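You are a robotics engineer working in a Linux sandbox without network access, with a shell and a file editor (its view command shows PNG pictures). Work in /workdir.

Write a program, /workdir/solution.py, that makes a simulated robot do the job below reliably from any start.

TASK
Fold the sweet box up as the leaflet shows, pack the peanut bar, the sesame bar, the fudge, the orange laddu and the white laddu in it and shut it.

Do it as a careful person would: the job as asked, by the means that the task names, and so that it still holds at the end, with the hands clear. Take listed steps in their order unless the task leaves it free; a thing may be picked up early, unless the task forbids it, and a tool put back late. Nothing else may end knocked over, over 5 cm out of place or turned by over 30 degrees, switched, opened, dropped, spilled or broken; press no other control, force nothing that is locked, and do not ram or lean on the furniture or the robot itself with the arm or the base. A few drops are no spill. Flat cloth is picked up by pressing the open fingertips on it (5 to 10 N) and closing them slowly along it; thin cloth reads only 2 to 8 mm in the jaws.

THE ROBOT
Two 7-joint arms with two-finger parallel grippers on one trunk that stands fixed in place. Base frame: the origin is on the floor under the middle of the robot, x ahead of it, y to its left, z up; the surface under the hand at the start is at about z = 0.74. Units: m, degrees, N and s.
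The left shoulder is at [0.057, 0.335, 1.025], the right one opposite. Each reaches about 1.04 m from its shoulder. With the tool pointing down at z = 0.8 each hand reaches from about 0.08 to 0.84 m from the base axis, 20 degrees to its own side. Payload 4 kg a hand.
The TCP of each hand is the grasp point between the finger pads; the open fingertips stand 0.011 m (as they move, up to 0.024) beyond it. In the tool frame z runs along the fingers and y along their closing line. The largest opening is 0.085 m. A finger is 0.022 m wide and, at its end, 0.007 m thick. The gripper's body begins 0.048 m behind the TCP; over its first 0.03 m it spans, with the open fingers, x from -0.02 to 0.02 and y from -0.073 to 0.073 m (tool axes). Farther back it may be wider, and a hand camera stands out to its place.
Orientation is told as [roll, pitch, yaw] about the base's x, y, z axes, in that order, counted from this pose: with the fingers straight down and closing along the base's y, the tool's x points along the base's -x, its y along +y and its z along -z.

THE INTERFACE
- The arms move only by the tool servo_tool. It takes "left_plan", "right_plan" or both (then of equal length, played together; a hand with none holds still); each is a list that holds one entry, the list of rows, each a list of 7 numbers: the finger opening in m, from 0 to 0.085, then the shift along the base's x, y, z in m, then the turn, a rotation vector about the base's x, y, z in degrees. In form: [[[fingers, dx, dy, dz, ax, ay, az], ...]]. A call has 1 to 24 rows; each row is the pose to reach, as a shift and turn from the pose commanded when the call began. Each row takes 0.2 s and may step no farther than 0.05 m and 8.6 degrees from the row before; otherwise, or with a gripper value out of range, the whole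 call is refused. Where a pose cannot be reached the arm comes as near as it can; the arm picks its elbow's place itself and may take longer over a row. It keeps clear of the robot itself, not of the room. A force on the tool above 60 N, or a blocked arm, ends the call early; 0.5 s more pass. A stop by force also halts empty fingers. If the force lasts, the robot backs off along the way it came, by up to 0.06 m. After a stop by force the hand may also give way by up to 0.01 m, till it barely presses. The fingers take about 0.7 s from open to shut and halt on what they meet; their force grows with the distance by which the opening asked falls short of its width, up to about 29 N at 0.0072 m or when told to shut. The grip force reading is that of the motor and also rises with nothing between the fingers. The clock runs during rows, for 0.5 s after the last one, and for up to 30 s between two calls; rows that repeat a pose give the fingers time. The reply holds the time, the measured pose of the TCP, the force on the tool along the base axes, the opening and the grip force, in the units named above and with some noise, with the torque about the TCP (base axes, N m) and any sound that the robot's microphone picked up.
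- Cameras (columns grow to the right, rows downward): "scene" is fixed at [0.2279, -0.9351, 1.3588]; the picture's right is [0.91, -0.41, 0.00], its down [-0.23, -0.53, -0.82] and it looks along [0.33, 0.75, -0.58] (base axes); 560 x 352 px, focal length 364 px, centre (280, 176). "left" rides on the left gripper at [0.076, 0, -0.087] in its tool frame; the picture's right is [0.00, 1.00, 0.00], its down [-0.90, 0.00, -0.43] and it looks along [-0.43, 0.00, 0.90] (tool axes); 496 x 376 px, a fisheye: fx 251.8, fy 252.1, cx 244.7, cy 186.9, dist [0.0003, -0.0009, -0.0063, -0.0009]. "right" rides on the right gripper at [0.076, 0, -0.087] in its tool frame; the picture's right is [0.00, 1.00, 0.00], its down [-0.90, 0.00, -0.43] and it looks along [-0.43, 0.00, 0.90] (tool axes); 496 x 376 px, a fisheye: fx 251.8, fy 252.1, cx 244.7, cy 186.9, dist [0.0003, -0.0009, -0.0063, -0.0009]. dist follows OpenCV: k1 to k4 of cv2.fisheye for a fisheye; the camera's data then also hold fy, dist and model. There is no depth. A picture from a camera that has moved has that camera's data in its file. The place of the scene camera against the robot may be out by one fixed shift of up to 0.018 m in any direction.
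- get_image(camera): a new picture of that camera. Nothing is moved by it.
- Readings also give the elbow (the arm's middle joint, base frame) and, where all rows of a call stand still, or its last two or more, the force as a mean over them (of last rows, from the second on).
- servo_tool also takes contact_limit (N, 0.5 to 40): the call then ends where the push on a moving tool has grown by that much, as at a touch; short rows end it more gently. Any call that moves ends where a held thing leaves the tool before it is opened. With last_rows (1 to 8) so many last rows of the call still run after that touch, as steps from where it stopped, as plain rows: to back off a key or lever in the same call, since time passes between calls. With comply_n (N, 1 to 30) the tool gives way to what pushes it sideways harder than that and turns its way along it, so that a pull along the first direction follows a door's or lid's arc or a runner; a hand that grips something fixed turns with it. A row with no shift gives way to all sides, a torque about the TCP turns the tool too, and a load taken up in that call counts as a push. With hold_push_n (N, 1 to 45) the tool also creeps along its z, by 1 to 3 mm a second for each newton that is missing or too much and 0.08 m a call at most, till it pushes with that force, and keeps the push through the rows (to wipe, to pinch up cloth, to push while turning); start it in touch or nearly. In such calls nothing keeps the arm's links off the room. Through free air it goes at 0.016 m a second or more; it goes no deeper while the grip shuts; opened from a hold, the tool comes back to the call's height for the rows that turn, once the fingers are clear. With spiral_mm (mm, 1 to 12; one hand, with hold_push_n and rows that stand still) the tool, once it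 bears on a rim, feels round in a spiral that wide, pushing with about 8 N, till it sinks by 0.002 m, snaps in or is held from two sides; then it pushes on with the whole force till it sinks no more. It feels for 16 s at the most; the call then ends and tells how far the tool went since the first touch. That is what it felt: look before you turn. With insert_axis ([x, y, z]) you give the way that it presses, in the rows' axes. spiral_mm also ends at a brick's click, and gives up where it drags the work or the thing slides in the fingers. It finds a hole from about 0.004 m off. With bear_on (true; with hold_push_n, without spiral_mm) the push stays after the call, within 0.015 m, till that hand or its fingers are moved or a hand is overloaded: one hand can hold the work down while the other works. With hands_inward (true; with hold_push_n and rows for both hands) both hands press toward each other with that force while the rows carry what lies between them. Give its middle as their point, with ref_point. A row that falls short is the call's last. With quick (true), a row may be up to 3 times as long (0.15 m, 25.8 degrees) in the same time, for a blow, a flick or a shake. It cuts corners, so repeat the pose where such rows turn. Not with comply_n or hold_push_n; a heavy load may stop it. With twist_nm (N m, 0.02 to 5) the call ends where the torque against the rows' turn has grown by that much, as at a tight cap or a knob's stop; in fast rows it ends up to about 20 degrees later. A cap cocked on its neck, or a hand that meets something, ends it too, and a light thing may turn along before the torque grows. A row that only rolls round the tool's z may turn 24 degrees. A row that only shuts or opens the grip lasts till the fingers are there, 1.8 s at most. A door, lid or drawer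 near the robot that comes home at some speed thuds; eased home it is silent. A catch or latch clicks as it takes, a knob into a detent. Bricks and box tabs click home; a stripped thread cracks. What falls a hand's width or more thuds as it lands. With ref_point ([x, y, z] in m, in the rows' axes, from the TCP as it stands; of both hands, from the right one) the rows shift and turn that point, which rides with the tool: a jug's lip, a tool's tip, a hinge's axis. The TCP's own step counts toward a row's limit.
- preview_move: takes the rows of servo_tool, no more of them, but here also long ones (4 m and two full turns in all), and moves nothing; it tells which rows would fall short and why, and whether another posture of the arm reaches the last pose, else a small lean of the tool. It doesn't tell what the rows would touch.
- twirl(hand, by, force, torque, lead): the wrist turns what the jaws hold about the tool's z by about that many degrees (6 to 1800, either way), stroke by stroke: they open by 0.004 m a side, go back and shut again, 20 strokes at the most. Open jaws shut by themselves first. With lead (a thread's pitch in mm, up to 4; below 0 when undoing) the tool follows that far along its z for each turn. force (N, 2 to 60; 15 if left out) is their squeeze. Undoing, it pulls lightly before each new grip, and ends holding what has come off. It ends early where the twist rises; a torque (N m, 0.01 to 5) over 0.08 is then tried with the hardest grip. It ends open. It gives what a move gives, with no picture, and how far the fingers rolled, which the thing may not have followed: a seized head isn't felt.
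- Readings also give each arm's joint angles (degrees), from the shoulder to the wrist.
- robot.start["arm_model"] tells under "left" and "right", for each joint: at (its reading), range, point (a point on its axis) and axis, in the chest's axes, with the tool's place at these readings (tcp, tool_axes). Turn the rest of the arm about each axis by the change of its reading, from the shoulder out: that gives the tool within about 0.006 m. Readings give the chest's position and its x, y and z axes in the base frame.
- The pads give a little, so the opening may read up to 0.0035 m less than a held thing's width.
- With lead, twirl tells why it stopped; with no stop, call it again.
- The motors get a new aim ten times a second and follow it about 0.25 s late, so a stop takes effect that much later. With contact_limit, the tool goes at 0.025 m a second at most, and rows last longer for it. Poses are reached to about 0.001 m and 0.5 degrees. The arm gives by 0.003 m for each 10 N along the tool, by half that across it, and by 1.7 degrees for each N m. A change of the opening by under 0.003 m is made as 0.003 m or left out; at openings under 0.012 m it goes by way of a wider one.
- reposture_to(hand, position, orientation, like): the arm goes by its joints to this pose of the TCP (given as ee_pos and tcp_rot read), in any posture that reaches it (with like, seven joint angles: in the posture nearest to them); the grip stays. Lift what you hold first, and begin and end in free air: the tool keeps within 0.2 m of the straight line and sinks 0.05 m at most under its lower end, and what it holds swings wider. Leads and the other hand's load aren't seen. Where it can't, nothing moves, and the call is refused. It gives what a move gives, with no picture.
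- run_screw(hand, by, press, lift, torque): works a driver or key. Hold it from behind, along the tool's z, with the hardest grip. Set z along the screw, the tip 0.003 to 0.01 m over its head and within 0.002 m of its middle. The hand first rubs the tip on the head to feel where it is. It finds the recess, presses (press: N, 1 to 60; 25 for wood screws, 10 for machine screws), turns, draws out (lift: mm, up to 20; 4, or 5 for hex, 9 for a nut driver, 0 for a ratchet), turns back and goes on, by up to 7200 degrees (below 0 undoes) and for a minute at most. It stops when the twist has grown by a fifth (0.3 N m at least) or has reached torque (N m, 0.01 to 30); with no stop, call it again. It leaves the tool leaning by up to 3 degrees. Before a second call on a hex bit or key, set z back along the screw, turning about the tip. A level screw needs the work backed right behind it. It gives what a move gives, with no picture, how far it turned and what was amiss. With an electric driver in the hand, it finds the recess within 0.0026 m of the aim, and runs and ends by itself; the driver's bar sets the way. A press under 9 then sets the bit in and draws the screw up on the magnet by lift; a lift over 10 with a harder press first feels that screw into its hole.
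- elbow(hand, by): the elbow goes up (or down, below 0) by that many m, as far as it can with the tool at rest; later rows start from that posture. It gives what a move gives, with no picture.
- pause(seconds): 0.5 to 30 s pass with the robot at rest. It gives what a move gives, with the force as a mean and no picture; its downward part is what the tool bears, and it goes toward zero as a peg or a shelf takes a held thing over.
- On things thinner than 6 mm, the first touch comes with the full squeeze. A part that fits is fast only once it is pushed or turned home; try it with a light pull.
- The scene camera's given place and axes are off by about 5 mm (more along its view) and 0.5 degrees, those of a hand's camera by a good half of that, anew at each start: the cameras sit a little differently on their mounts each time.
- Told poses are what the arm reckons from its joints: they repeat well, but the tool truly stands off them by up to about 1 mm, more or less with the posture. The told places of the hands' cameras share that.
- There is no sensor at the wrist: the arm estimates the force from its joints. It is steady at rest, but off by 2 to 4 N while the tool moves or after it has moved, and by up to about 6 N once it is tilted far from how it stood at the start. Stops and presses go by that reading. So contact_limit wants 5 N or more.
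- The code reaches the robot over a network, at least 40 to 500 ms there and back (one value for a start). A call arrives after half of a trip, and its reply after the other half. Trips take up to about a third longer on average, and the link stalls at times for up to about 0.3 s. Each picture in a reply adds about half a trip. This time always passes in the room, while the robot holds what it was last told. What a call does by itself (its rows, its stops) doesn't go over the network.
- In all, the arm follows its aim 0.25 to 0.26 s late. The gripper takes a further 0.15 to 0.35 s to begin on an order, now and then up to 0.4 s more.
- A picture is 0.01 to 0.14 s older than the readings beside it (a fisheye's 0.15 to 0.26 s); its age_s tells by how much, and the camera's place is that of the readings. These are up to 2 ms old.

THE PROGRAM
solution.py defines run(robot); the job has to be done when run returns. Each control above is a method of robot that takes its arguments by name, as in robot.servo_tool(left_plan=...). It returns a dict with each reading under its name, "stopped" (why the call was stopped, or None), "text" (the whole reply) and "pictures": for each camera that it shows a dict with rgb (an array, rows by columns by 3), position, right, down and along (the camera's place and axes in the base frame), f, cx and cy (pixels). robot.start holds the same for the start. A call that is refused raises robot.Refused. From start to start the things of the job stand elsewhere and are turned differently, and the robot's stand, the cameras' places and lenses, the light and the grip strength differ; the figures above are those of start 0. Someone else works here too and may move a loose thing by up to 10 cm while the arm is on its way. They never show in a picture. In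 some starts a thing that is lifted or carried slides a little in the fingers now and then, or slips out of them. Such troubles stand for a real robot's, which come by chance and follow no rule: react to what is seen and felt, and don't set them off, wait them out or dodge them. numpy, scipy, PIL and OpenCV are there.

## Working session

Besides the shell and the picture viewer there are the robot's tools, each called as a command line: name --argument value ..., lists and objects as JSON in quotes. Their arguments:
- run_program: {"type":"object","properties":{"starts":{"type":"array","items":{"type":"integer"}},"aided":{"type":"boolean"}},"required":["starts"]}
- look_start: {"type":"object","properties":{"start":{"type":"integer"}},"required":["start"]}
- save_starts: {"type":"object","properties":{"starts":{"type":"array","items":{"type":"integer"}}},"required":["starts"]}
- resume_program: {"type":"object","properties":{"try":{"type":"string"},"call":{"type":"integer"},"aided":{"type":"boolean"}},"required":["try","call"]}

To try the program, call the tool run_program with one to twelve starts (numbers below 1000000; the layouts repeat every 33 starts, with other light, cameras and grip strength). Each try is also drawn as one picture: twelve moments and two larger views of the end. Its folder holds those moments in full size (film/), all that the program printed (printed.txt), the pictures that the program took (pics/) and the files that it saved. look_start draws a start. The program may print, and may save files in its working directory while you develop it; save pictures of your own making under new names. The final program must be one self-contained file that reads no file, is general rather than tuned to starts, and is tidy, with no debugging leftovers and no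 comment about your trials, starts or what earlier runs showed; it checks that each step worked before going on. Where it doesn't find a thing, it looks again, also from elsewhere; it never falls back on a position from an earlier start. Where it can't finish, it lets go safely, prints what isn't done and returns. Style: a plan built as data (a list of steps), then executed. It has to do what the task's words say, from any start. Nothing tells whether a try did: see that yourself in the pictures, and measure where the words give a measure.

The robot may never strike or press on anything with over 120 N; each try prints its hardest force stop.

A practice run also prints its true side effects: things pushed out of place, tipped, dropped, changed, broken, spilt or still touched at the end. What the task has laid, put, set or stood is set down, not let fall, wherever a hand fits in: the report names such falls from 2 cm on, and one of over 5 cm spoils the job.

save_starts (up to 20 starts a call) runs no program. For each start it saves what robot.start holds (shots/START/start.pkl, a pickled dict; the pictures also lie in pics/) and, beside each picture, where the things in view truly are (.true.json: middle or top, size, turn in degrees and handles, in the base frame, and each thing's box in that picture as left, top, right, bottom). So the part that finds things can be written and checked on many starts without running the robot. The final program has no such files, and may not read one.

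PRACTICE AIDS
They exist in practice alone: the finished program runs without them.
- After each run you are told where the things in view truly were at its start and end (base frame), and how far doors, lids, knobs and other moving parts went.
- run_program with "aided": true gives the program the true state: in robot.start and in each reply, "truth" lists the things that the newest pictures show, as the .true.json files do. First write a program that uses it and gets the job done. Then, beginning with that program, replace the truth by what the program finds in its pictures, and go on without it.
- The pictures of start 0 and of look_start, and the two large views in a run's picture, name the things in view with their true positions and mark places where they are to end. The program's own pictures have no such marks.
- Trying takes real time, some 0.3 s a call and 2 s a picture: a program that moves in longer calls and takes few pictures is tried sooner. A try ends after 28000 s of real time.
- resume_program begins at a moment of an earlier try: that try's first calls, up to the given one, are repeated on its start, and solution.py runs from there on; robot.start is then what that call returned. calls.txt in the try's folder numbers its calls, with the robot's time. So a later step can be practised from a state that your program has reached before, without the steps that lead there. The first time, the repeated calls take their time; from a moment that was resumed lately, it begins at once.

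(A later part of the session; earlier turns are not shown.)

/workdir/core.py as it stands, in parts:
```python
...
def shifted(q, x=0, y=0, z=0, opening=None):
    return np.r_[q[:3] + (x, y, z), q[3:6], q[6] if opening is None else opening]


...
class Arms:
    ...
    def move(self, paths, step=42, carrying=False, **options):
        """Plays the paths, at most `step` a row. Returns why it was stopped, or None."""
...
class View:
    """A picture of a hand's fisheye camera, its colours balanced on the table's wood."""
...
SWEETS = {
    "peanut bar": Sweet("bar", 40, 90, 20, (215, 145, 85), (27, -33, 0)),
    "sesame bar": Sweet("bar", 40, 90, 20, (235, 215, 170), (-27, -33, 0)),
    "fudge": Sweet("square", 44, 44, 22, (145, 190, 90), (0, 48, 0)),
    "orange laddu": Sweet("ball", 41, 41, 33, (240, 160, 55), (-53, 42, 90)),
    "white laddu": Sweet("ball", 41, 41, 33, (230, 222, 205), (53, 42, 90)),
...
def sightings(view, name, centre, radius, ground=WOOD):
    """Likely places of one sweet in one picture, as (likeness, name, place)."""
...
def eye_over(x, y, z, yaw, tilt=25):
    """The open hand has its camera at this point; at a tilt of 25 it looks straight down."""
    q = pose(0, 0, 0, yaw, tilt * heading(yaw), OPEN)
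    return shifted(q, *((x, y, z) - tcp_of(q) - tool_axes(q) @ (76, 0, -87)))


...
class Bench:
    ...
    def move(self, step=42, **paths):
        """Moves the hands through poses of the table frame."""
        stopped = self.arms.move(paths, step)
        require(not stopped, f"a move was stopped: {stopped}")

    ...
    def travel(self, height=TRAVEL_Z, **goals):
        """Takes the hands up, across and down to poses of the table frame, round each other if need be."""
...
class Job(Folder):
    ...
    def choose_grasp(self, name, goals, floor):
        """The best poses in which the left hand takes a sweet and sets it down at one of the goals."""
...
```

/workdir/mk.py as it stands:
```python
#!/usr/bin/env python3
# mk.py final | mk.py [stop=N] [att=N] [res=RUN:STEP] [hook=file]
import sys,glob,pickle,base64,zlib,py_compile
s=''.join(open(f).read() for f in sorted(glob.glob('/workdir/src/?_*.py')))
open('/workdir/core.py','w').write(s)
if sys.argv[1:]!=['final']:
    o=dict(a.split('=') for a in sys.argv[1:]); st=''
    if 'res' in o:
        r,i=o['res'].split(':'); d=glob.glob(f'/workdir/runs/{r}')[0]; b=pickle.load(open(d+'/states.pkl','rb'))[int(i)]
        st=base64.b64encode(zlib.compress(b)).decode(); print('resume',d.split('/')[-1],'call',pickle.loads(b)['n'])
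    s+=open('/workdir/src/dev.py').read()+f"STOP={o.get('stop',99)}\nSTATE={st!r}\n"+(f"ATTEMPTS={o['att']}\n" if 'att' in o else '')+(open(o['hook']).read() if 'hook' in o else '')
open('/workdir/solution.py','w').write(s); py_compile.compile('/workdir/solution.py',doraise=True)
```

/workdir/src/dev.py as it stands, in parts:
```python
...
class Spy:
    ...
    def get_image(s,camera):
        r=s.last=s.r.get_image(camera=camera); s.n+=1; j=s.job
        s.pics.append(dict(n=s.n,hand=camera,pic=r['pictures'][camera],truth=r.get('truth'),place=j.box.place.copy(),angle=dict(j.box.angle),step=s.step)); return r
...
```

```bash
cd /workdir; python3 - <<'E'
import glob,re
for d in sorted(glob.glob('runs/053*')):
    L=[l.strip() for l in open(d+'/log.txt') if re.match('G [A-D] ',l)]
    print('##',d,len(L),L[0][2:])
    for i,l in enumerate(L):
        p=[x.split() for x in l.split('|')[1:]]
        w=l.split()[2]; nw=L[min(i+1,len(L)-1)].split()[2]
        if 'S' in l or w!=nw or not -2.6<float(p[1][1])<0 or float(p[1][2])>5 or (l[2]=='B' and abs(float(p[0][1])-1.3)>.6): print(i,l[2:])
E
```

```text
## runs/053_start0 48 A 44  |0.0 0.8 0.0  |1.1 -1.2 2.4  |1.9 -1.2 2.4
2 A 44  |0.0 1.5 0.0  |1.8 2.1 0.1 S  |2.6 -2.1 0.1
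4 A 41  |0.0 1.5 0.0  |1.7 1.8 0.0 S  |2.5 -1.8 0.1
18 C 38  |0.0 10.8 0.0  |2.4 6.8 1.4 S  |3.1 -2.0 0.6
19 C 35  |0.0 11.1 0.1  |1.8 -0.6 5.8  |2.6 -0.6 5.9
25 B 35  |0.0 1.0 0.3  |1.6 -0.6 5.3  |2.4 -0.6 5.2
26 B 35  |0.0 1.0 0.9  |1.6 -0.6 5.2  |2.4 -0.6 5.4
27 B 35  |0.0 1.0 0.0  |1.6 -0.6 5.8  |2.4 -0.6 5.3
28 B 35  |0.0 1.0 0.5  |1.3 -0.6 5.1  |2.1 -0.6 5.6
29 B 35  |0.0 1.0 0.9  |1.6 -0.6 5.2  |2.4 -0.6 5.1
31 B 35  |0.0 1.0 0.2  |1.5 -0.6 5.2  |2.3 -0.6 5.1
33 B 35  |0.0 1.0 0.0  |1.5 -0.6 5.4  |2.3 -0.6 5.5
34 B 35  |0.0 1.0 0.7  |1.4 -0.6 5.3  |2.2 -0.6 5.1
35 B 35  |0.0 1.0 0.1  |1.7 -0.6 5.2  |2.4 -0.6 5.4
37 D 35  |0.0 10.2 0.0  |1.1 -0.6 6.2  |1.9 -0.6 5.6
39 D 35  |0.0 10.2 0.0  |1.2 -0.6 7.3  |2.9 -0.6 2.6 S
## runs/053_start1 48 A 44  |0.0 1.2 0.0  |2.1 -1.6 0.1 S  |3.2 -1.6 0.1
0 A 44  |0.0 1.2 0.0  |2.1 -1.6 0.1 S  |3.2 -1.6 0.1
2 A 41  |0.0 1.4 0.1  |2.1 7.8 0.1 S  |3.1 -1.9 0.4
3 A 38  |0.0 1.1 0.2  |1.9 -0.8 5.3  |2.9 -0.8 4.9
5 A 38  |0.0 2.5 0.1  |2.5 7.6 0.2  |3.3 -1.5 1.5 S
## runs/053_start3 48 A 44  |0.0 1.6 0.0  |1.2 -1.1 2.7  |1.9 -1.1 2.9
1 A 44  |0.0 1.6 0.1  |1.1 -4.8 22.1  |1.9 -1.1 0.1 S
12 C 44  |0.0 10.8 0.0  |2.0 -1.6 0.1  |2.7 -1.6 0.1
16 C 41  |0.0 10.6 0.1  |2.2 2.2 0.0 S  |3.0 -1.8 0.2
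37 D 38  |0.0 10.3 0.0  |1.2 0.1 3.7  |1.9 0.1 3.5
41 D 38  |0.0 10.3 0.0  |1.1 0.1 3.6  |1.9 0.1 3.2
44 D 38  |0.0 10.3 0.0  |1.2 0.1 4.1  |1.9 -0.5 3.0
45 D 38  |0.0 10.3 0.2  |1.1 0.1 4.0  |1.9 0.1 3.2
## runs/053_start5 48 A 44  |0.0 2.0 0.1  |1.3 -1.1 3.1  |2.2 -1.1 2.7
1 A 44  |0.0 1.5 0.0  |1.4 -4.7 24.2  |2.1 -1.6 0.0 S
35 B 41  |0.0 1.4 0.1  |1.3 -2.5 5.4  |2.3 -2.5 4.5
42 D 41  |0.0 10.2 0.0  |1.4 -2.3 5.6  |2.3 -2.3 5.6
## runs/053_start6 48 A 44  |0.0 1.6 0.0  |2.0 -1.2 1.2  |3.0 -1.2 1.8
3 A 44  |0.0 1.6 0.0  |1.4 -4.4 17.3  |2.2 -2.5 0.0 S
18 C 41  |0.0 11.0 0.1  |3.1 -2.6 14.5 S  |4.1 -1.9 0.1
36 D 38  |0.0 10.0 0.1  |1.4 -0.1 5.4  |2.4 -0.1 4.4
38 D 38  |0.0 10.0 0.0  |1.5 -0.1 5.1  |2.5 -0.1 4.3
## runs/053_start7 48 A 44  |0.0 1.2 0.0  |1.5 -1.2 2.8  |2.6 -1.2 2.6
2 A 44  |0.0 1.6 0.1  |2.3 -1.6 0.1 S  |3.4 -1.6 0.0
3 A 41  |0.0 1.4 0.1  |2.2 -2.2 0.1 S  |3.4 -1.4 0.6
```

```bash
cd /workdir && python3 - <<'E'
import glob,re
for d in sorted(glob.glob('runs/053*')):
    L=[l.strip() for l in open(d+'/log.txt') if re.match('G [A-D] ',l)]
    o='';pw=None
    for i,l in enumerate(L):
        p=[x.split() for x in l.split('|')[1:]]
        w=l[2]+l.split()[2]
        if w!=pw: o+=f' [{w}]'; pw=w
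        o+=f" {float(p[2][1])+2:.1f}/{float(p[2][2]):.0f}"+('S' if 'S' in l else '')
    print(d[-1],o.replace(' 0.',' .'))
E
```

```text
0  [A44] .8/2 .8/2 -0.1/0S [A41] .6/2 .2/0S [A38] 1.3/2 1.3/2 1.3/3 1.3/3 1.3/3 1.3/3 1.3/2 [C38] 1.3/3 1.3/4 1.3/3 1.3/3 1.3/3 .7/3 .0/1S [C35] 1.4/6 1.4/4 1.4/6 1.4/5 1.4/4 [B35] 1.4/5 1.4/5 1.4/5 1.4/5 1.4/6 1.4/5 1.4/5 1.4/5 1.4/5 1.4/6 1.4/5 1.4/5 [D35] 1.7/4 1.4/6 1.7/4 1.4/3S 1.4/3 1.4/3 1.4/3 1.4/2 1.4/3 1.4/3 1.4/2 1.4/3
1  [A44] .4/0S [A41] .5/4 .1/0S [A38] 1.2/5 1.6/3 .5/2S .9/1 .5/1 .9/2 .5/1 .9/2 .9/1 [C38] .5/1 .9/1 .9/1 .5/1 .5/1 .9/1 .5/1 .5/1 .9/1 .5/2 .9/1 .9/1 [B38] .5/1 .9/1 1.2/1 .5/1 .9/1 .5/1 .9/1 .5/2 .9/0 1.2/1 .5/1 .9/1 [D38] .5/2 .9/1 .5/2 .9/0 1.2/1 .5/1 .9/1 .5/2 .9/0 .5/2 .9/1 .5/2
3  [A44] .9/3 .9/0S .9/0 .9/0 .9/0 .9/0 .9/0 .9/0 .9/0 .9/0 .9/0 .9/0 [C44] .4/0 [C41] 1.5/2 1.0/3 1.0/3 .2/0S [C38] 1.5/3 1.5/3 1.5/4 1.5/4 1.5/3 1.5/4 1.5/4 [B38] 1.5/3 1.5/4 1.5/3 1.5/3 1.5/3 1.5/3 1.5/4 1.5/3 1.5/3 1.5/3 1.5/3 1.5/3 [D38] 1.5/3 2.1/4 1.5/5 1.5/4 1.5/4 2.1/3 1.5/5 1.5/4 1.5/3 2.1/3 1.5/5 1.5/4
5  [A44] .9/3 .4/0S [A41] 1.0/1 .5/2 .5/1 .5/2 .5/1 .3/3 .5/1 -0.3/5 -0.5/5 .5/1 [C41] -0.3/4 .5/2 1.0/1 .5/3 .5/1 .5/1 .5/1 1.0/1 .5/2 .5/2 -0.3/4 .5/1 [B41] .5/3 .5/1 .3/2 .5/2 -0.3/5 .5/1 .5/2 .5/2 .3/2 .5/2 -0.3/4 -0.5/4 [D41] .5/1 .5/2 1.0/2 .5/2 1.0/1 .5/2 -0.3/6 .5/2 .5/3 1.0/1 .5/2 .5/1
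6  [A44] .8/2 .8/2 .8/2 -0.5/0S [A41] 1.0/3 1.0/2 1.4/2 1.4/2 1.4/2 1.4/2 1.4/3 1.4/3 [C41] 1.4/2 1.4/2 1.4/2 1.4/2 1.0/2 1.4/2 .1/0S [C38] 1.9/4 1.6/4 1.9/3 1.6/4 1.9/3 [B38] 1.9/4 1.6/4 1.9/3 1.9/4 1.6/5 1.9/3 1.9/4 1.6/4 1.9/3 1.9/4 1.6/4 1.9/4 [D38] 1.9/4 1.9/3 1.9/4 1.9/3 1.9/4 1.9/3 1.9/4 1.9/3 1.9/5 1.9/3 1.9/3 1.9/3
7  [A44] .8/3 .8/3 .4/0S [A41] .6/1S .6/0 .6/0 .6/0 .6/0 .6/0 .6/0 .6/0 .6/0 [C41] .6/0 .6/1 .6/0 .6/1 .6/1 .6/1 .6/1 .6/0 .6/1 .6/0 .6/1 .6/1 [B41] .6/0 .6/0 .6/0 .6/0 .6/0 .6/0 .6/0 .6/0 .6/0 .6/0 .6/0 .2/1 [D41] .2/1 .6/1 .6/0 .6/0 .6/0 .6/0 .6/0 .6/0 .2/1 .2/1 .6/1 .6/0
```

```bash
cd /workdir && python3 - <<'E'
import json,glob,collections
S=collections.Counter()
for f in glob.glob('/workdir/shots/*/pics/000_scene.true.json'):
    for t in json.load(open(f))['things']:
        if 'box' not in t['name']: S[t['name'],tuple(t['size'])]+=1
print(S)
E
cat > tmp/h.py <<'E'
def HOOK(job,spy):
    R=spy.r; job.travel(left=eye_over(600,190,340,180),right=eye_over(420,-300,340,-180)); spy.get_image('left'); spy.get_image('scene')
    T={t['name']:t for t in spy.last['truth']}
    job.sweets={n:np.r_[np.array(T[n]['centre'][:2])*1000,T[n]['yaw']] for n in SWEETS if n in T}
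    for name,ds,N in (('fudge',(0.7,1.0,1.3,1.6),10),('orange laddu',(1.4,2.2,3.3),7),('white laddu',(1.4,2.2,3.3),7),('peanut bar',(1.0,3.3),8),('sesame bar',(1.0,3.3),8)):
        g=job.choose_grasp(name,[job.sweets[name]],0)
        if not g: continue
        pick=g.pick; w=SWEETS[name].width
        job.travel(left=pick); spy.p('G pick',name,pick.round()); spy.get_image('left')
        def S(*rows):
            st=job.arms.move({'left':[shifted(pick,z=z,opening=w+o) for o,z in rows]},carrying=True); r=job.arms.reading; r['st']=st; return r
        job.arms.robot=R
        Z=lambda r:next((t['centre'][2]*1000 for t in r['truth'] if t['name']==name),0)
        for d in ds:
            o=f'G d{d}'
            for i in range(N):
                r=S(*[(-d,0)]*3); r2=S((-d,15)); r3=S((-d,0),(-d,0),(10,0),(10,0))
                o+=f" {w-r['left_width']*1000:.1f}/{r['left_gripper_force']:.0f}"+('S' if r['st'] or r2['st'] or r3['st'] else '')+('' if abs(Z(r2)-Z(r)-15)<1.5 else f"z{Z(r2)-Z(r):.0f}")
            spy.p(o.replace(' 0.',' .'))
        job.move(left=[shifted(pick,z=80)])
E
./mk.py stop=1 hook=tmp/h.py
```

```text
Counter({('peanut bar', (0.04, 0.09, 0.02)): 33, ('sesame bar', (0.04, 0.09, 0.02)): 33, ('fudge', (0.044, 0.044, 0.022)): 33, ('orange laddu', (0.041, 0.041, 0.033)): 33, ('white laddu', (0.041, 0.041, 0.033)): 33})
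```

run_program --starts '[0,1,5,7]' --aided true

```text
start 0: the program ran to its end; ended at 471 s after 371 calls; force stops 0; side effects: wj fudge broken; picture: runs/054_start0/film.png
truly, at the start (base frame, m): sweet box middle [0.576, -0.261, 0.741], turned -168.0 degrees; peanut bar middle [0.748, 0.195, 0.75], turned -121.0 degrees; sweet box inside top [0.576, -0.262, 0.743], turned -168.0 degrees; sesame bar middle [0.549, 0.277, 0.75], turned 161.0 degrees; fudge middle [0.521, 0.137, 0.751], turned 123.0 degrees; orange laddu middle [0.523, 0.026, 0.756], turned -5.0 degrees; white laddu middle [0.687, 0.113, 0.756], turned 163.0 degrees; sweet box front wall middle [0.551, -0.141, 0.741], turned to -0.0 degrees (shut 90.0, open 0.0); sweet box right front ear middle [0.437, -0.165, 0.741], turned to -0.0 degrees (shut 90.0, open 0.0); sweet box wall top middle [0.545, -0.113, 0.741], turned to -0.0 degrees (shut 90.0, open 0.0); sweet box right side middle [0.461, -0.285, 0.741], turned to 0.0 degrees (shut 90.0, open 0.0); sweet box inner wall middle [0.539, -0.085, 0.741], turned to 0.0 degrees (shut 90.0, open 0.0); sweet box left front ear middle [0.666, -0.117, 0.741], turned to -0.0 degrees (shut 90.0, open 0.0); sweet box left side middle [0.691, -0.237, 0.741], turned to 0.0 degrees (shut 90.0, open 0.0); sweet box back wall middle [0.601, -0.38, 0.741], turned to -0.0 degrees (shut 90.0, open 0.0); sweet box right back ear middle [0.486, -0.404, 0.741], turned to 0.0 degrees (shut 90.0, open 0.0)
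truly, at the end (base frame, m): sweet box middle [0.576, -0.261, 0.741], turned -168.0 degrees; peanut bar middle [0.74, 0.201, 0.749], turned -123.0 degrees; sweet box inside top [0.576, -0.262, 0.743], turned -168.0 degrees; sesame bar middle [0.544, 0.271, 0.748], turned 161.0 degrees; fudge middle [0.516, 0.134, 0.751], turned 123.0 degrees; orange laddu middle [0.524, 0.026, 0.756], turned -8.0 degrees; white laddu middle [0.687, 0.113, 0.756], turned 163.0 degrees; sweet box right side middle [0.461, -0.285, 0.741], turned to 0.0 degrees (shut 90.0, open 0.0); sweet box right back ear middle [0.486, -0.404, 0.741], turned to 0.0 degrees (shut 90.0, open 0.0); sweet box right front ear middle [0.437, -0.165, 0.741], turned to -0.0 degrees (shut 90.0, open 0.0); sweet box back wall middle [0.601, -0.38, 0.741], turned to -0.0 degrees (shut 90.0, open 0.0); sweet box front wall middle [0.551, -0.141, 0.741], turned to -0.0 degrees (shut 90.0, open 0.0); sweet box wall top middle [0.545, -0.113, 0.741], turned to -0.0 degrees (shut 90.0, open 0.0); sweet box right lid wing middle [0.521, -0.52, 0.741], turned to 0.0 degrees (shut 90.0, open 0.0); sweet box inner wall middle [0.539, -0.085, 0.741], turned to 0.0 degrees (shut 90.0, open 0.0); sweet box lid middle [0.625, -0.495, 0.741], turned to 0.0 degrees (shut 90.0, open 0.0)
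truly, parts that move: sweet box front wall turns from 90 (shut) to 0 (open) degrees: -0 at the start, -0 to -0 on the way, -0 at the end; sweet box right front ear turns from 90 (shut) to 0 (open) degrees: -0 at the start, -0 to -0 on the way, -0 at the end; sweet box wall top turns from 90 (shut) to 0 (open) degrees: -0 at the start, -0 to -0 on the way, -0 at the end; sweet box right side turns from 90 (shut) to 0 (open) degrees: 0 at the start, 0 to 0 on the way, 0 at the end; sweet box inner wall turns from 90 (shut) to 0 (open) degrees: 0 at the start, 0 to 0 on the way, 0 at the end; sweet box left front ear turns from 90 (shut) to 0 (open) degrees: -0 at the start, -0 to -0 on the way, -0 at the end; sweet box left side turns from 90 (shut) to 0 (open) degrees: 0 at the start, 0 to 0 on the way, 0 at the end; sweet box back wall turns from 90 (shut) to 0 (open) degrees: -0 at the start, -0 to -0 on the way, -0 at the end

start 1: the program ran to its end; ended at 579 s after 371 calls; force stops 0; side effects: none; picture: runs/054_start1/film.png
truly, at the start (base frame, m): sweet box middle [0.596, -0.326, 0.741], turned 172.0 degrees; peanut bar middle [0.62, 0.061, 0.75], turned 104.0 degrees; sweet box inside top [0.596, -0.328, 0.743], turned 172.0 degrees; sesame bar middle [0.528, 0.067, 0.75], turned -9.0 degrees; fudge middle [0.634, 0.146, 0.751], turned 8.0 degrees; orange laddu middle [0.517, 0.189, 0.756], turned -37.0 degrees; white laddu middle [0.756, 0.044, 0.756], turned -58.0 degrees; sweet box right front ear middle [0.496, -0.189, 0.741], turned to -0.0 degrees (shut 90.0, open 0.0); sweet box right side middle [0.48, -0.31, 0.741], turned to 0.0 degrees (shut 90.0, open 0.0); sweet box front wall middle [0.612, -0.205, 0.741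], turned to -0.0 degrees (shut 90.0, open 0.0); sweet box wall top middle [0.616, -0.177, 0.741], turned to -0.0 degrees (shut 90.0, open 0.0); sweet box inner wall middle [0.62, -0.148, 0.741], turned to 0.0 degrees (shut 90.0, open 0.0); sweet box right back ear middle [0.463, -0.431, 0.741], turned to 0.0 degrees (shut 90.0, open 0.0); sweet box left front ear middle [0.728, -0.221, 0.741], turned to -0.0 degrees (shut 90.0, open 0.0); sweet box back wall middle [0.579, -0.447, 0.741], turned to -0.0 degrees (shut 90.0, open 0.0); sweet box left side middle [0.712, -0.342, 0.741], turned to 0.0 degrees (shut 90.0, open 0.0)
truly, at the end (base frame, m): sweet box middle [0.596, -0.326, 0.741], turned 172.0 degrees; peanut bar middle [0.623, 0.061, 0.75], turned 104.0 degrees; sweet box inside top [0.596, -0.328, 0.743], turned 172.0 degrees; sesame bar middle [0.529, 0.067, 0.75], turned -9.0 degrees; fudge middle [0.634, 0.14, 0.751], turned 8.0 degrees; orange laddu middle [0.515, 0.187, 0.756], turned -38.0 degrees; white laddu middle [0.761, 0.047, 0.756], turned -59.0 degrees; sweet box right side middle [0.48, -0.31, 0.741], turned to 0.0 degrees (shut 90.0, open 0.0); sweet box inner wall middle [0.62, -0.148, 0.741], turned to 0.0 degrees (shut 90.0, open 0.0); sweet box right back ear middle [0.463, -0.431, 0.741], turned to 0.0 degrees (shut 90.0, open 0.0); sweet box right front ear middle [0.496, -0.189, 0.741], turned to -0.0 degrees (shut 90.0, open 0.0); sweet box wall top middle [0.616, -0.177, 0.741], turned to -0.0 degrees (shut 90.0, open 0.0); sweet box front wall middle [0.612, -0.205, 0.741], turned to -0.0 degrees (shut 90.0, open 0.0); sweet box back wall middle [0.579, -0.447, 0.741], turned to -0.0 degrees (shut 90.0, open 0.0); sweet box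 right lid wing middle [0.457, -0.552, 0.741], turned to 0.0 degrees (shut 90.0, open 0.0); sweet box left front ear middle [0.728, -0.221, 0.741], turned to -0.0 degrees (shut 90.0, open 0.0)
truly, parts that move: sweet box right front ear turns from 90 (shut) to 0 (open) degrees: -0 at the start, -0 to -0 on the way, -0 at the end; sweet box right side turns from 90 (shut) to 0 (open) degrees: 0 at the start, 0 to 0 on the way, 0 at the end; sweet box front wall turns from 90 (shut) to 0 (open) degrees: -0 at the start, -0 to -0 on the way, -0 at the end; sweet box wall top turns from 90 (shut) to 0 (open) degrees: -0 at the start, -0 to -0 on the way, -0 at the end; sweet box inner wall turns from 90 (shut) to 0 (open) degrees: 0 at the start, 0 to 0 on the way, 0 at the end; sweet box right back ear turns from 90 (shut) to 0 (open) degrees: 0 at the start, 0 to 0 on the way, 0 at the end; sweet box left front ear turns from 90 (shut) to 0 (open) degrees: -0 at the start, -0 to -0 on the way, -0 at the end; sweet box back wall turns from 90 (shut) to 0 (open) degrees: -0 at the start, -0 to -0 on the way, -0 at the end

start 5: the program ran to its end; ended at 525 s after 371 calls; force stops 0; side effects: wj fudge broken; picture: runs/054_start5/film.png
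truly, at the start (base frame, m): sweet box middle [0.588, -0.304, 0.741], turned 170.0 degrees; peanut bar middle [0.503, 0.052, 0.75], turned -34.0 degrees; sweet box inside top [0.588, -0.306, 0.743], turned 170.0 degrees; sesame bar middle [0.746, -0.006, 0.75], turned 2.0 degrees; fudge middle [0.604, -0.009, 0.751], turned 96.0 degrees; orange laddu middle [0.623, 0.128, 0.756], turned 122.0 degrees; white laddu middle [0.846, 0.07, 0.756], turned 83.0 degrees; sweet box right side middle [0.472, -0.285, 0.741], turned to 0.0 degrees (shut 90.0, open 0.0); sweet box right front ear middle [0.493, -0.164, 0.741], turned to -0.0 degrees (shut 90.0, open 0.0); sweet box front wall middle [0.608, -0.183, 0.741], turned to -0.0 degrees (shut 90.0, open 0.0); sweet box right back ear middle [0.452, -0.405, 0.741], turned to 0.0 degrees (shut 90.0, open 0.0); sweet box wall top middle [0.613, -0.155, 0.741], turned to -0.0 degrees (shut 90.0, open 0.0); sweet box inner wall middle [0.618, -0.127, 0.741], turned to 0.0 degrees (shut 90.0, open 0.0); sweet box back wall middle [0.568, -0.425, 0.741], turned to -0.0 degrees (shut 90.0, open 0.0); sweet box left side middle [0.704, -0.323, 0.741], turned to 0.0 degrees (shut 90.0, open 0.0); sweet box left front ear middle [0.724, -0.203, 0.741], turned to -0.0 degrees (shut 90.0, open 0.0)
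truly, at the end (base frame, m): sweet box middle [0.588, -0.304, 0.741], turned 170.0 degrees; peanut bar middle [0.503, 0.054, 0.75], turned -34.0 degrees; sweet box inside top [0.588, -0.306, 0.743], turned 170.0 degrees; sesame bar middle [0.745, -0.009, 0.75], turned 2.0 degrees; fudge middle [0.607, -0.009, 0.751], turned 96.0 degrees; orange laddu middle [0.624, 0.129, 0.756], turned 118.0 degrees; white laddu middle [0.833, -0.025, 0.756], turned 101.0 degrees; sweet box inner wall middle [0.618, -0.127, 0.741], turned to 0.0 degrees (shut 90.0, open 0.0); sweet box wall top middle [0.613, -0.155, 0.741], turned to -0.0 degrees (shut 90.0, open 0.0); sweet box left front ear middle [0.724, -0.203, 0.741], turned to -0.0 degrees (shut 90.0, open 0.0); sweet box right side middle [0.472, -0.285, 0.741], turned to 0.0 degrees (shut 90.0, open 0.0); sweet box front wall middle [0.608, -0.183, 0.741], turned to -0.0 degrees (shut 90.0, open 0.0); sweet box right back ear middle [0.452, -0.405, 0.741], turned to 0.0 degrees (shut 90.0, open 0.0); sweet box right front ear middle [0.493, -0.164, 0.741], turned to -0.0 degrees (shut 90.0, open 0.0); sweet box back wall middle [0.568, -0.425, 0.741], turned to -0.0 degrees (shut 90.0, open 0.0); sweet box right lid wing middle [0.442, -0.526, 0.741], turned to 0.0 degrees (shut 90.0, open 0.0)
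truly, parts that move: sweet box right side turns from 90 (shut) to 0 (open) degrees: 0 at the start, 0 to 0 on the way, 0 at the end; sweet box right front ear turns from 90 (shut) to 0 (open) degrees: -0 at the start, -0 to -0 on the way, -0 at the end; sweet box front wall turns from 90 (shut) to 0 (open) degrees: -0 at the start, -0 to -0 on the way, -0 at the end; sweet box right back ear turns from 90 (shut) to 0 (open) degrees: 0 at the start, 0 to 0 on the way, 0 at the end; sweet box wall top turns from 90 (shut) to 0 (open) degrees: -0 at the start, -0 to -0 on the way, -0 at the end; sweet box inner wall turns from 90 (shut) to 0 (open) degrees: 0 at the start, 0 to 0 on the way, 0 at the end; sweet box back wall turns from 90 (shut) to 0 (open) degrees: -0 at the start, -0 to -0 on the way, -0 at the end; sweet box left side turns from 90 (shut) to 0 (open) degrees: 0 at the start, 0 to 0 on the way, 0 at the end

start 7: the program ran to its end; ended at 577 s after 371 calls; force stops 0; side effects: none; picture: runs/054_start7/film.png
truly, at the start (base frame, m): sweet box middle [0.617, -0.252, 0.741], turned 170.0 degrees; peanut bar middle [0.711, 0.009, 0.75], turned 177.0 degrees; sweet box inside top [0.617, -0.253, 0.743], turned 170.0 degrees; sesame bar middle [0.574, 0.138, 0.75], turned 110.0 degrees; fudge middle [0.498, 0.004, 0.751], turned 4.0 degrees; orange laddu middle [0.581, 0.048, 0.756], turned 95.0 degrees; white laddu middle [0.461, 0.141, 0.756], turned -33.0 degrees; sweet box right side middle [0.502, -0.231, 0.741], turned to 0.0 degrees (shut 90.0, open 0.0); sweet box right front ear middle [0.524, -0.11, 0.741], turned to -0.0 degrees (shut 90.0, open 0.0); sweet box right back ear middle [0.48, -0.351, 0.741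], turned to 0.0 degrees (shut 90.0, open 0.0); sweet box front wall middle [0.639, -0.131, 0.741], turned to -0.0 degrees (shut 90.0, open 0.0); sweet box wall top middle [0.644, -0.103, 0.741], turned to -0.0 degrees (shut 90.0, open 0.0); sweet box back wall middle [0.595, -0.372, 0.741], turned to -0.0 degrees (shut 90.0, open 0.0); sweet box inner wall middle [0.649, -0.075, 0.741], turned to 0.0 degrees (shut 90.0, open 0.0); sweet box left side middle [0.732, -0.273, 0.741], turned to 0.0 degrees (shut 90.0, open 0.0); sweet box right lid wing middle [0.469, -0.472, 0.741], turned to 0.0 degrees (shut 90.0, open 0.0)
truly, at the end (base frame, m): sweet box middle [0.617, -0.252, 0.741], turned 170.0 degrees; peanut bar middle [0.711, 0.012, 0.75], turned 177.0 degrees; sweet box inside top [0.617, -0.253, 0.743], turned 170.0 degrees; sesame bar middle [0.569, 0.139, 0.749], turned 110.0 degrees; fudge middle [0.499, -0.002, 0.751], turned 4.0 degrees; orange laddu middle [0.584, 0.047, 0.756], turned 87.0 degrees; white laddu middle [0.462, 0.141, 0.756], turned -34.0 degrees; sweet box inner wall middle [0.649, -0.075, 0.741], turned to 0.0 degrees (shut 90.0, open 0.0); sweet box right back ear middle [0.48, -0.351, 0.741], turned to 0.0 degrees (shut 90.0, open 0.0); sweet box right side middle [0.502, -0.231, 0.741], turned to 0.0 degrees (shut 90.0, open 0.0); sweet box wall top middle [0.644, -0.103, 0.741], turned to -0.0 degrees (shut 90.0, open 0.0); sweet box right front ear middle [0.524, -0.11, 0.741], turned to -0.0 degrees (shut 90.0, open 0.0); sweet box right lid wing middle [0.469, -0.472, 0.741], turned to 0.0 degrees (shut 90.0, open 0.0); sweet box front wall middle [0.639, -0.131, 0.741], turned to -0.0 degrees (shut 90.0, open 0.0); sweet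 box back wall middle [0.595, -0.372, 0.741], turned to -0.0 degrees (shut 90.0, open 0.0); sweet box lid middle [0.575, -0.487, 0.741], turned to 0.0 degrees (shut 90.0, open 0.0)
truly, parts that move: sweet box right side turns from 90 (shut) to 0 (open) degrees: 0 at the start, 0 to 0 on the way, 0 at the end; sweet box right front ear turns from 90 (shut) to 0 (open) degrees: -0 at the start, -0 to -0 on the way, -0 at the end; sweet box right back ear turns from 90 (shut) to 0 (open) degrees: 0 at the start, 0 to 0 on the way, 0 at the end; sweet box front wall turns from 90 (shut) to 0 (open) degrees: -0 at the start, -0 to -0 on the way, -0 at the end; sweet box wall top turns from 90 (shut) to 0 (open) degrees: -0 at the start, -0 to -0 on the way, -0 at the end; sweet box back wall turns from 90 (shut) to 0 (open) degrees: -0 at the start, -0 to -0 on the way, -0 at the end; sweet box inner wall turns from 90 (shut) to 0 (open) degrees: 0 at the start, 0 to 0 on the way, 0 at the end; sweet box left side turns from 90 (shut) to 0 (open) degrees: 0 at the start, 0 to 0 on the way, 0 at the end
```

```bash
cd /workdir; for d in runs/054*; do echo $d; grep -E '^(G|XX)' $d/log.txt | cut -c3-; done
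```

```text
runs/054_start0
pick fudge [521. 137.   6. 213.  -0.   0.  64.]
d0.7 .8/1 .4/1 .1/1 .1/0z0 .4/1 .1/1 .1/1 .8/1 .4/1 .1/1
d1.0 .8/1 .4/1 .1/0 .8/2 .4/1 .1/1 .8/1 .4/1 .1/1z0 .4/1
d1.3 .8/2 .8/1 .4/1 .8/1 .4/1 .8/1 .8/0 .4/1 .8/1 .4/1
d1.6 1.2/2 2.1/4 1.2/0Sz0 1.2/0z0 1.2/0z0 1.2/0z0 1.2/0z0 1.2/0z0 1.2/0z0 1.2/0z0
pick orange laddu [523.  26.  10. 220.  -0.   0.  61.]
d1.4 .7/1 .1/1 .7/1 .7/1 .7/2 .7/1 .1/1
d2.2 1.0/2 1.0/3 1.0/3 1.0/3 1.0/3 1.0/3 1.0/3
d3.3 1.4/5 1.0/4z13 3.0/24Sz-1 1.0/2 1.4/4 1.0/4 1.0/3z13
pick white laddu [687. 113.  10. 253.  -0.   0.  61.]
d1.4 .1/1 .1/2 .1/2 .1/1 .1/2 .1/2 .1/1
d2.2 .1/4 .1/3 .1/3 .1/4z13 .1/3 .1/5 .1/3
d3.3 .1/5 .1/6 .1/5 .1/6z13 .1/6Sz-1 .1/6 .1/5
pick peanut bar [748. 195.   6. 149.  -0.   0.  60.]
d1.0 .4/2z13 .4/1 .0/1z0 6.3/12Sz-2 .0/4Sz0 -1.2/4Sz0 -1.2/6Sz-1 -2.5/8Sz1
d3.3 2.0/5Sz-1 .4/6Sz-2 1.7/6Sz-2 1.1/6Sz0 1.7/6Sz0 1.7/4Sz-2 .8/5Sz-2 2.7/3Sz-2
pick sesame bar [549. 277.   6.  71.   0.   0.  60.]
d1.0 .0/0z0 -1.6/7Sz-2 -1.9/7Sz1 -1.6/7Sz0 -2.5/7Sz-1 -0.3/5Sz-1 -2.8/6Sz-1 -1.6/6Sz-1
d3.3 .8/7Sz-1 .8/7Sz-1 .8/7Sz-1 3.6/10Sz-1 2.0/4Sz-1 1.1/5Sz-1 1.7/5Sz0 1.1/6Sz0
runs/054_start1
pick fudge [634. 146.   6.  98.  -0.   0.  64.]
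d0.7 .5/1 -0.1/1 -0.1/0z0 .5/1 .5/1z13 -0.1/0z4 .5/1 -0.1/1 -0.1/0 .9/1
d1.0 .5/1z13 -0.1/1z13 .9/1 .5/0 -0.1/1 .9/0 .5/1 -0.1/1z12 .9/1 .5/1
d1.3 .9/2 .5/1 .9/1 .9/0 .5/1 .9/2 .5/1 .9/1 .5/1 .9/2
d1.6 5.6/17Sz0 1.2/0z0 1.2/0z0 1.2/0z0 1.2/0z0 1.2/0z0 1.2/0z0 1.2/0z0 1.2/0z0 1.2/0z0
pick orange laddu [517. 189.  10.  53.   0.   0.  61.]
d1.4 .5/1 .1/1 .5/2 .5/1 .5/1 .5/1 .5/2
d2.2 .5/2 .5/2 .9/2 .9/3 .9/2 .9/2 .9/3
d3.3 .9/4 .9/3 1.5/5 .9/4 1.5/5 .9/4 1.5/6
pick white laddu [756.  44.  13.  32. -13.  -8.  61.]
d1.4 .1/2 .1/2 .1/1 .1/3 .1/2 .1/1 .1/2
d2.2 .1/4 .1/4 .1/6z13 .1/3 .1/6 .1/5 .1/4
d3.3 .1/7 .1/8 .1/8 .1/8 .1/8 .1/8 .1/9z13
pick peanut bar [620.  61.   6.  14.   0.   0.  60.]
d1.0 .5/1 -0.1/1z11 .5/2 .5/1 -0.1/0 .5/2 .5/1 .5/2
d3.3 1.2/5 1.2/6z13 1.2/6z13 1.2/6 1.2/6 1.2/5 1.2/6 1.2/6z13
pick sesame bar [528.  67.   6.  81.   0.   0.  50.]
d1.0 .5/0 .5/2z13 .5/1 -0.1/1z0 -1.6/5Sz1 -2.8/7Sz1 -2.8/6Sz1 -2.0/2Sz1
d3.3 -0.1/10Sz1 .9/6Sz1 2.0/5Sz1 .5/4Sz1 -0.5/6Sz1 -1.6/6Sz1 -0.5/6Sz1 1.2/7Sz1
runs/054_start5
pick fudge [604.  -9.   6. 186.  -0.   0.  64.]
d0.7 .1/1 .8/1 .3/1 .1/1 .1/1 .8/2 .3/2 .1/1 .1/0 .1/0z0
d1.0 .8/1 .3/1 .1/0 .8/2 .3/1 .1/1 .8/2 .3/0 .3/1 .8/2
d1.3 .3/1 .8/2 .8/1 .3/0 .8/2 .8/1 .3/1 .8/2 .3/1 .8/2
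d1.6 1.1/0Sz0 1.6/0z0 1.1/0z0 1.1/0z0 1.6/0z0 1.6/0z0 1.6/0z0 1.6/0z0 1.6/0z0 1.6/0z0
pick orange laddu [623. 128.  10. 212.  -0.   0.  61.]
d1.4 .7/2 .7/2 .7/2 .7/1 .2/0 .7/2 .7/1
d2.2 -7.4/0 1.0/4 2.5/27Sz-1 .7/2 1.0/4 1.0/4 .7/4S
d3.3 1.0/5 1.0/4 1.0/4 1.0/4 1.0/4 1.0/4 1.0/3
pick white laddu [846.  70.  16. 173. -30.   4.  61.]
d1.4 1.0/0z0 1.0/0z0 1.0/0z0 1.0/0z0 1.0/0z0 1.0/0z0 1.0/0z0
d2.2 1.7/0z0 1.7/0z0 1.7/0z0 1.7/0z0 1.7/0z0 1.7/0z0 1.7/0z0
d3.3 3.0/0z0 3.0/0z0 3.0/0z0 3.0/0z0 3.0/0z0 3.0/0z0 3.0/0z0
pick peanut bar [503.  52.   6. 236.  -0.   0.  60.]
d1.0 .5/1 .5/1 .5/2 .5/1 .0/0 .7/2 .5/1 .0/0
d3.3 1.3/6 1.5/7 1.3/4 1.5/6 1.3/5 1.5/6 1.3/5 1.5/6
pick sesame bar [746.  -6.  12. 272.  -1.  30.  60.]
d1.0 .5/2z12 .0/1z13 .5/2z12 .5/1z13 .0/0z9 .5/2z13 .5/1 .0/1z10
d3.3 1.3/6 1.3/6 1.5/7 1.3/5 1.3/5 1.5/6 1.5/7 1.3/5
runs/054_start7
pick fudge [498.   4.   6.  94.  -0.   0.  64.]
d0.7 .5/2 .5/1 .0/1 .0/0z0 .7/1 .5/0 .0/0 .0/0z0 .0/0z0 .5/1
d1.0 .5/1 .0/1 .7/1 .5/1 .5/1 .7/2 .5/1 .5/0 .7/1 .5/1
d1.3 .7/2 .5/1 .7/2 .7/2 .5/1 .7/2 .5/1 .5/1 .7/2 .5/1
d1.6 .7/2 2.0/4 .7/2 1.2/2 2.0/4 .7/1 1.2/2 2.0/4 2.0/5 .7/3
pick orange laddu [581.  48.  10.   5.   0.   0.  61.]
d1.4 .5/1 .3/1 .5/2 .5/0 .3/0 .5/2 .5/1
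d2.2 2.6/27Sz0 .5/3 1.0/3 1.0/4 1.0/3 2.6/27Sz-1 -0.6/1Sz0
d3.3 1.4/4 1.0/4 1.4/6 1.4/4 1.0/4 2.6/25Sz-1 1.4/4
pick white laddu [461. 141.  10.  57.   0.   0.  61.]
d1.4 .3/2 .3/2 .3/1 .3/3 .3/1 .3/2 .3/1
d2.2 .3/5 .3/3 .3/4 .3/4 .3/4 .3/3 .3/13
d3.3 .3/6 .3/7 .3/7 .3/7 .3/7 .3/7 .3/7
pick peanut bar [711.   9.   9.  87.   1.  15.  60.]
d1.0 .8/3z13 .4/1z13 .8/2 .4/0 .4/1z7 .8/1 .4/1 .0/1z0
d3.3 2.1/8 1.6/5 2.1/8 1.6/5 2.1/6 2.3/13Sz0 1.6/4Sz1 2.8/0z0
pick sesame bar [574. 138.   6.  20.   0.   0.  60.]
d1.0 .4/1 .0/0z0 .8/2 .4/1 .0/1z11 -1.6/6Sz1 -0.5/8Sz-1 -0.7/7Sz0
d3.3 2.3/7Sz-1 1.6/7Sz0 1.6/7Sz0 2.1/9Sz0 1.2/7Sz0 1.2/8Sz0 1.2/9Sz0 1.2/7Sz0
```

```bash
cd /workdir && python3 - <<'E'
import pickle,cv2,numpy as np
ims=[]
for r in ('054_start0','054_start7'):
    P=pickle.load(open(f'runs/{r}/out.pkl','rb'))['pics']
    ims.append(np.hstack([p['pic']['rgb'][130:376,130:370] for p in P[-5:]]))
P=pickle.load(open(f'runs/048_start19/out.pkl','rb'))['pics']
ims.append(np.hstack([p['pic']['rgb'][70:316,130:370] for p in P if p['n'] in (251,262,270,273,289)]))
print([(p['n'],p['hand']) for p in P][:16])
cv2.imwrite('tmp/m.png',np.vstack(ims)[...,::-1])
E
```

```text
[(248, 'left'), (249, 'right'), (251, 'left'), (259, 'left'), (260, 'right'), (262, 'left'), (270, 'left'), (271, 'right'), (273, 'left'), (278, 'scene'), (281, 'left'), (282, 'right'), (284, 'left'), (285, 'right'), (287, 'left'), (289, 'left')]
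```

View /workdir/tmp/m.png

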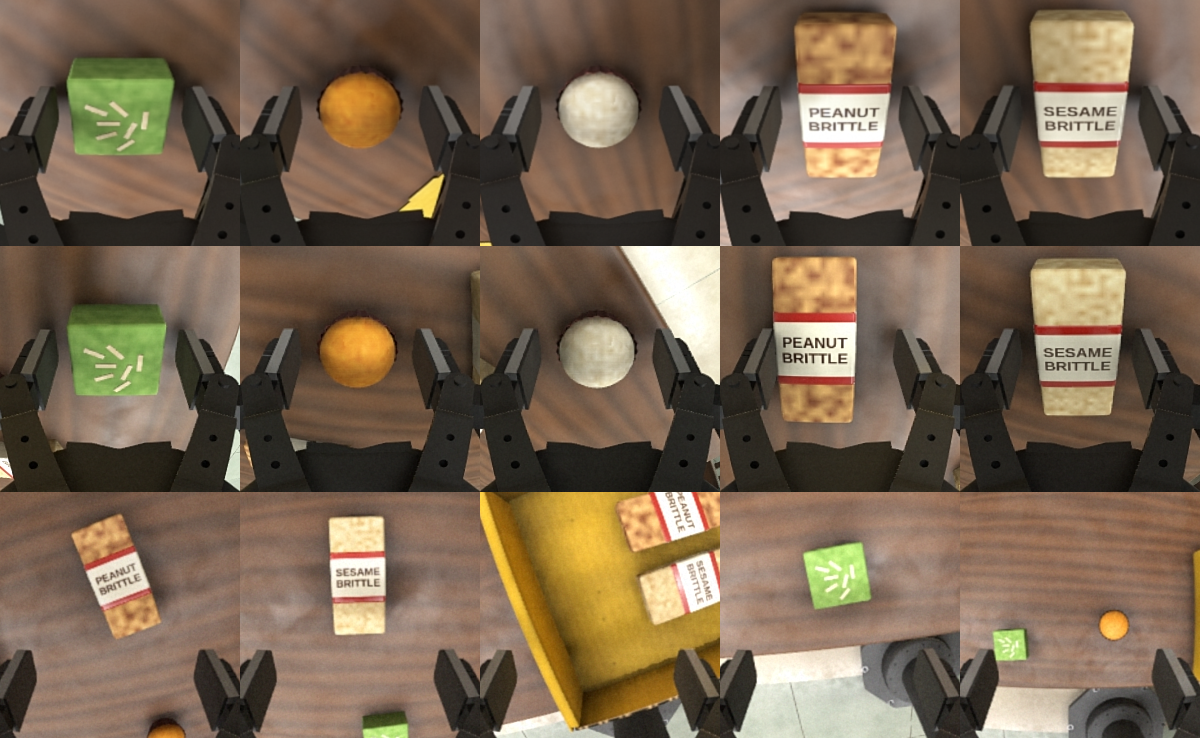

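```bash
cd /workdir && grep -B2 'pick peanut' runs/054_start7/log.txt | cut -c1-200; python3 - <<'E'
import pickle,numpy as np
from core import *
O=pickle.load(open(f'runs/054_start7/out.pkl','rb'))
for p,n in zip(O['pics'][-5:],('fudge','orange laddu','white laddu','peanut bar','sesame bar')):
    T={t['name']:t for t in p['truth']}
    v=View('left',p['pic'],O['gain']['left'],O['errors']['left'])
    c=np.array(T[n]['centre'][:2])*1000
    print(n,c,T[n]['yaw'],p['pic'].get('age_s'),[(round(float(s),2),q.round().tolist()) for s,_,q in sightings(v,n,c,20)], v.at.round())
E
```

```text
G d2.2 .3/5 .3/3 .3/4 .3/4 .3/4 .3/3 .3/13
G d3.3 .3/6 .3/7 .3/7 .3/7 .3/7 .3/7 .3/7
G pick peanut bar [711.   9.   9.  87.   1.  15.  60.]
fudge [498.   4.] 4.0 0.244 [(0.57, [497.0, 6.0, 2.0])] [504. -72. 115.]
orange laddu [581.  48.] 95.0 0.238 [(0.85, [579.0, 49.0, 0.0])] [505.  41. 120.]
white laddu [461. 141.] -33.0 0.228 [(0.89, [460.0, 142.0, 0.0])] [419.  77. 120.]
peanut bar [723.   8.] 177.0 0.216 [(0.74, [721.0, 9.0, -4.0])] [709. -36. 135.]
sesame bar [574. 138.] 110.0 0.214 [(0.84, [573.0, 139.0, 110.0])] [502. 112. 116.]
```

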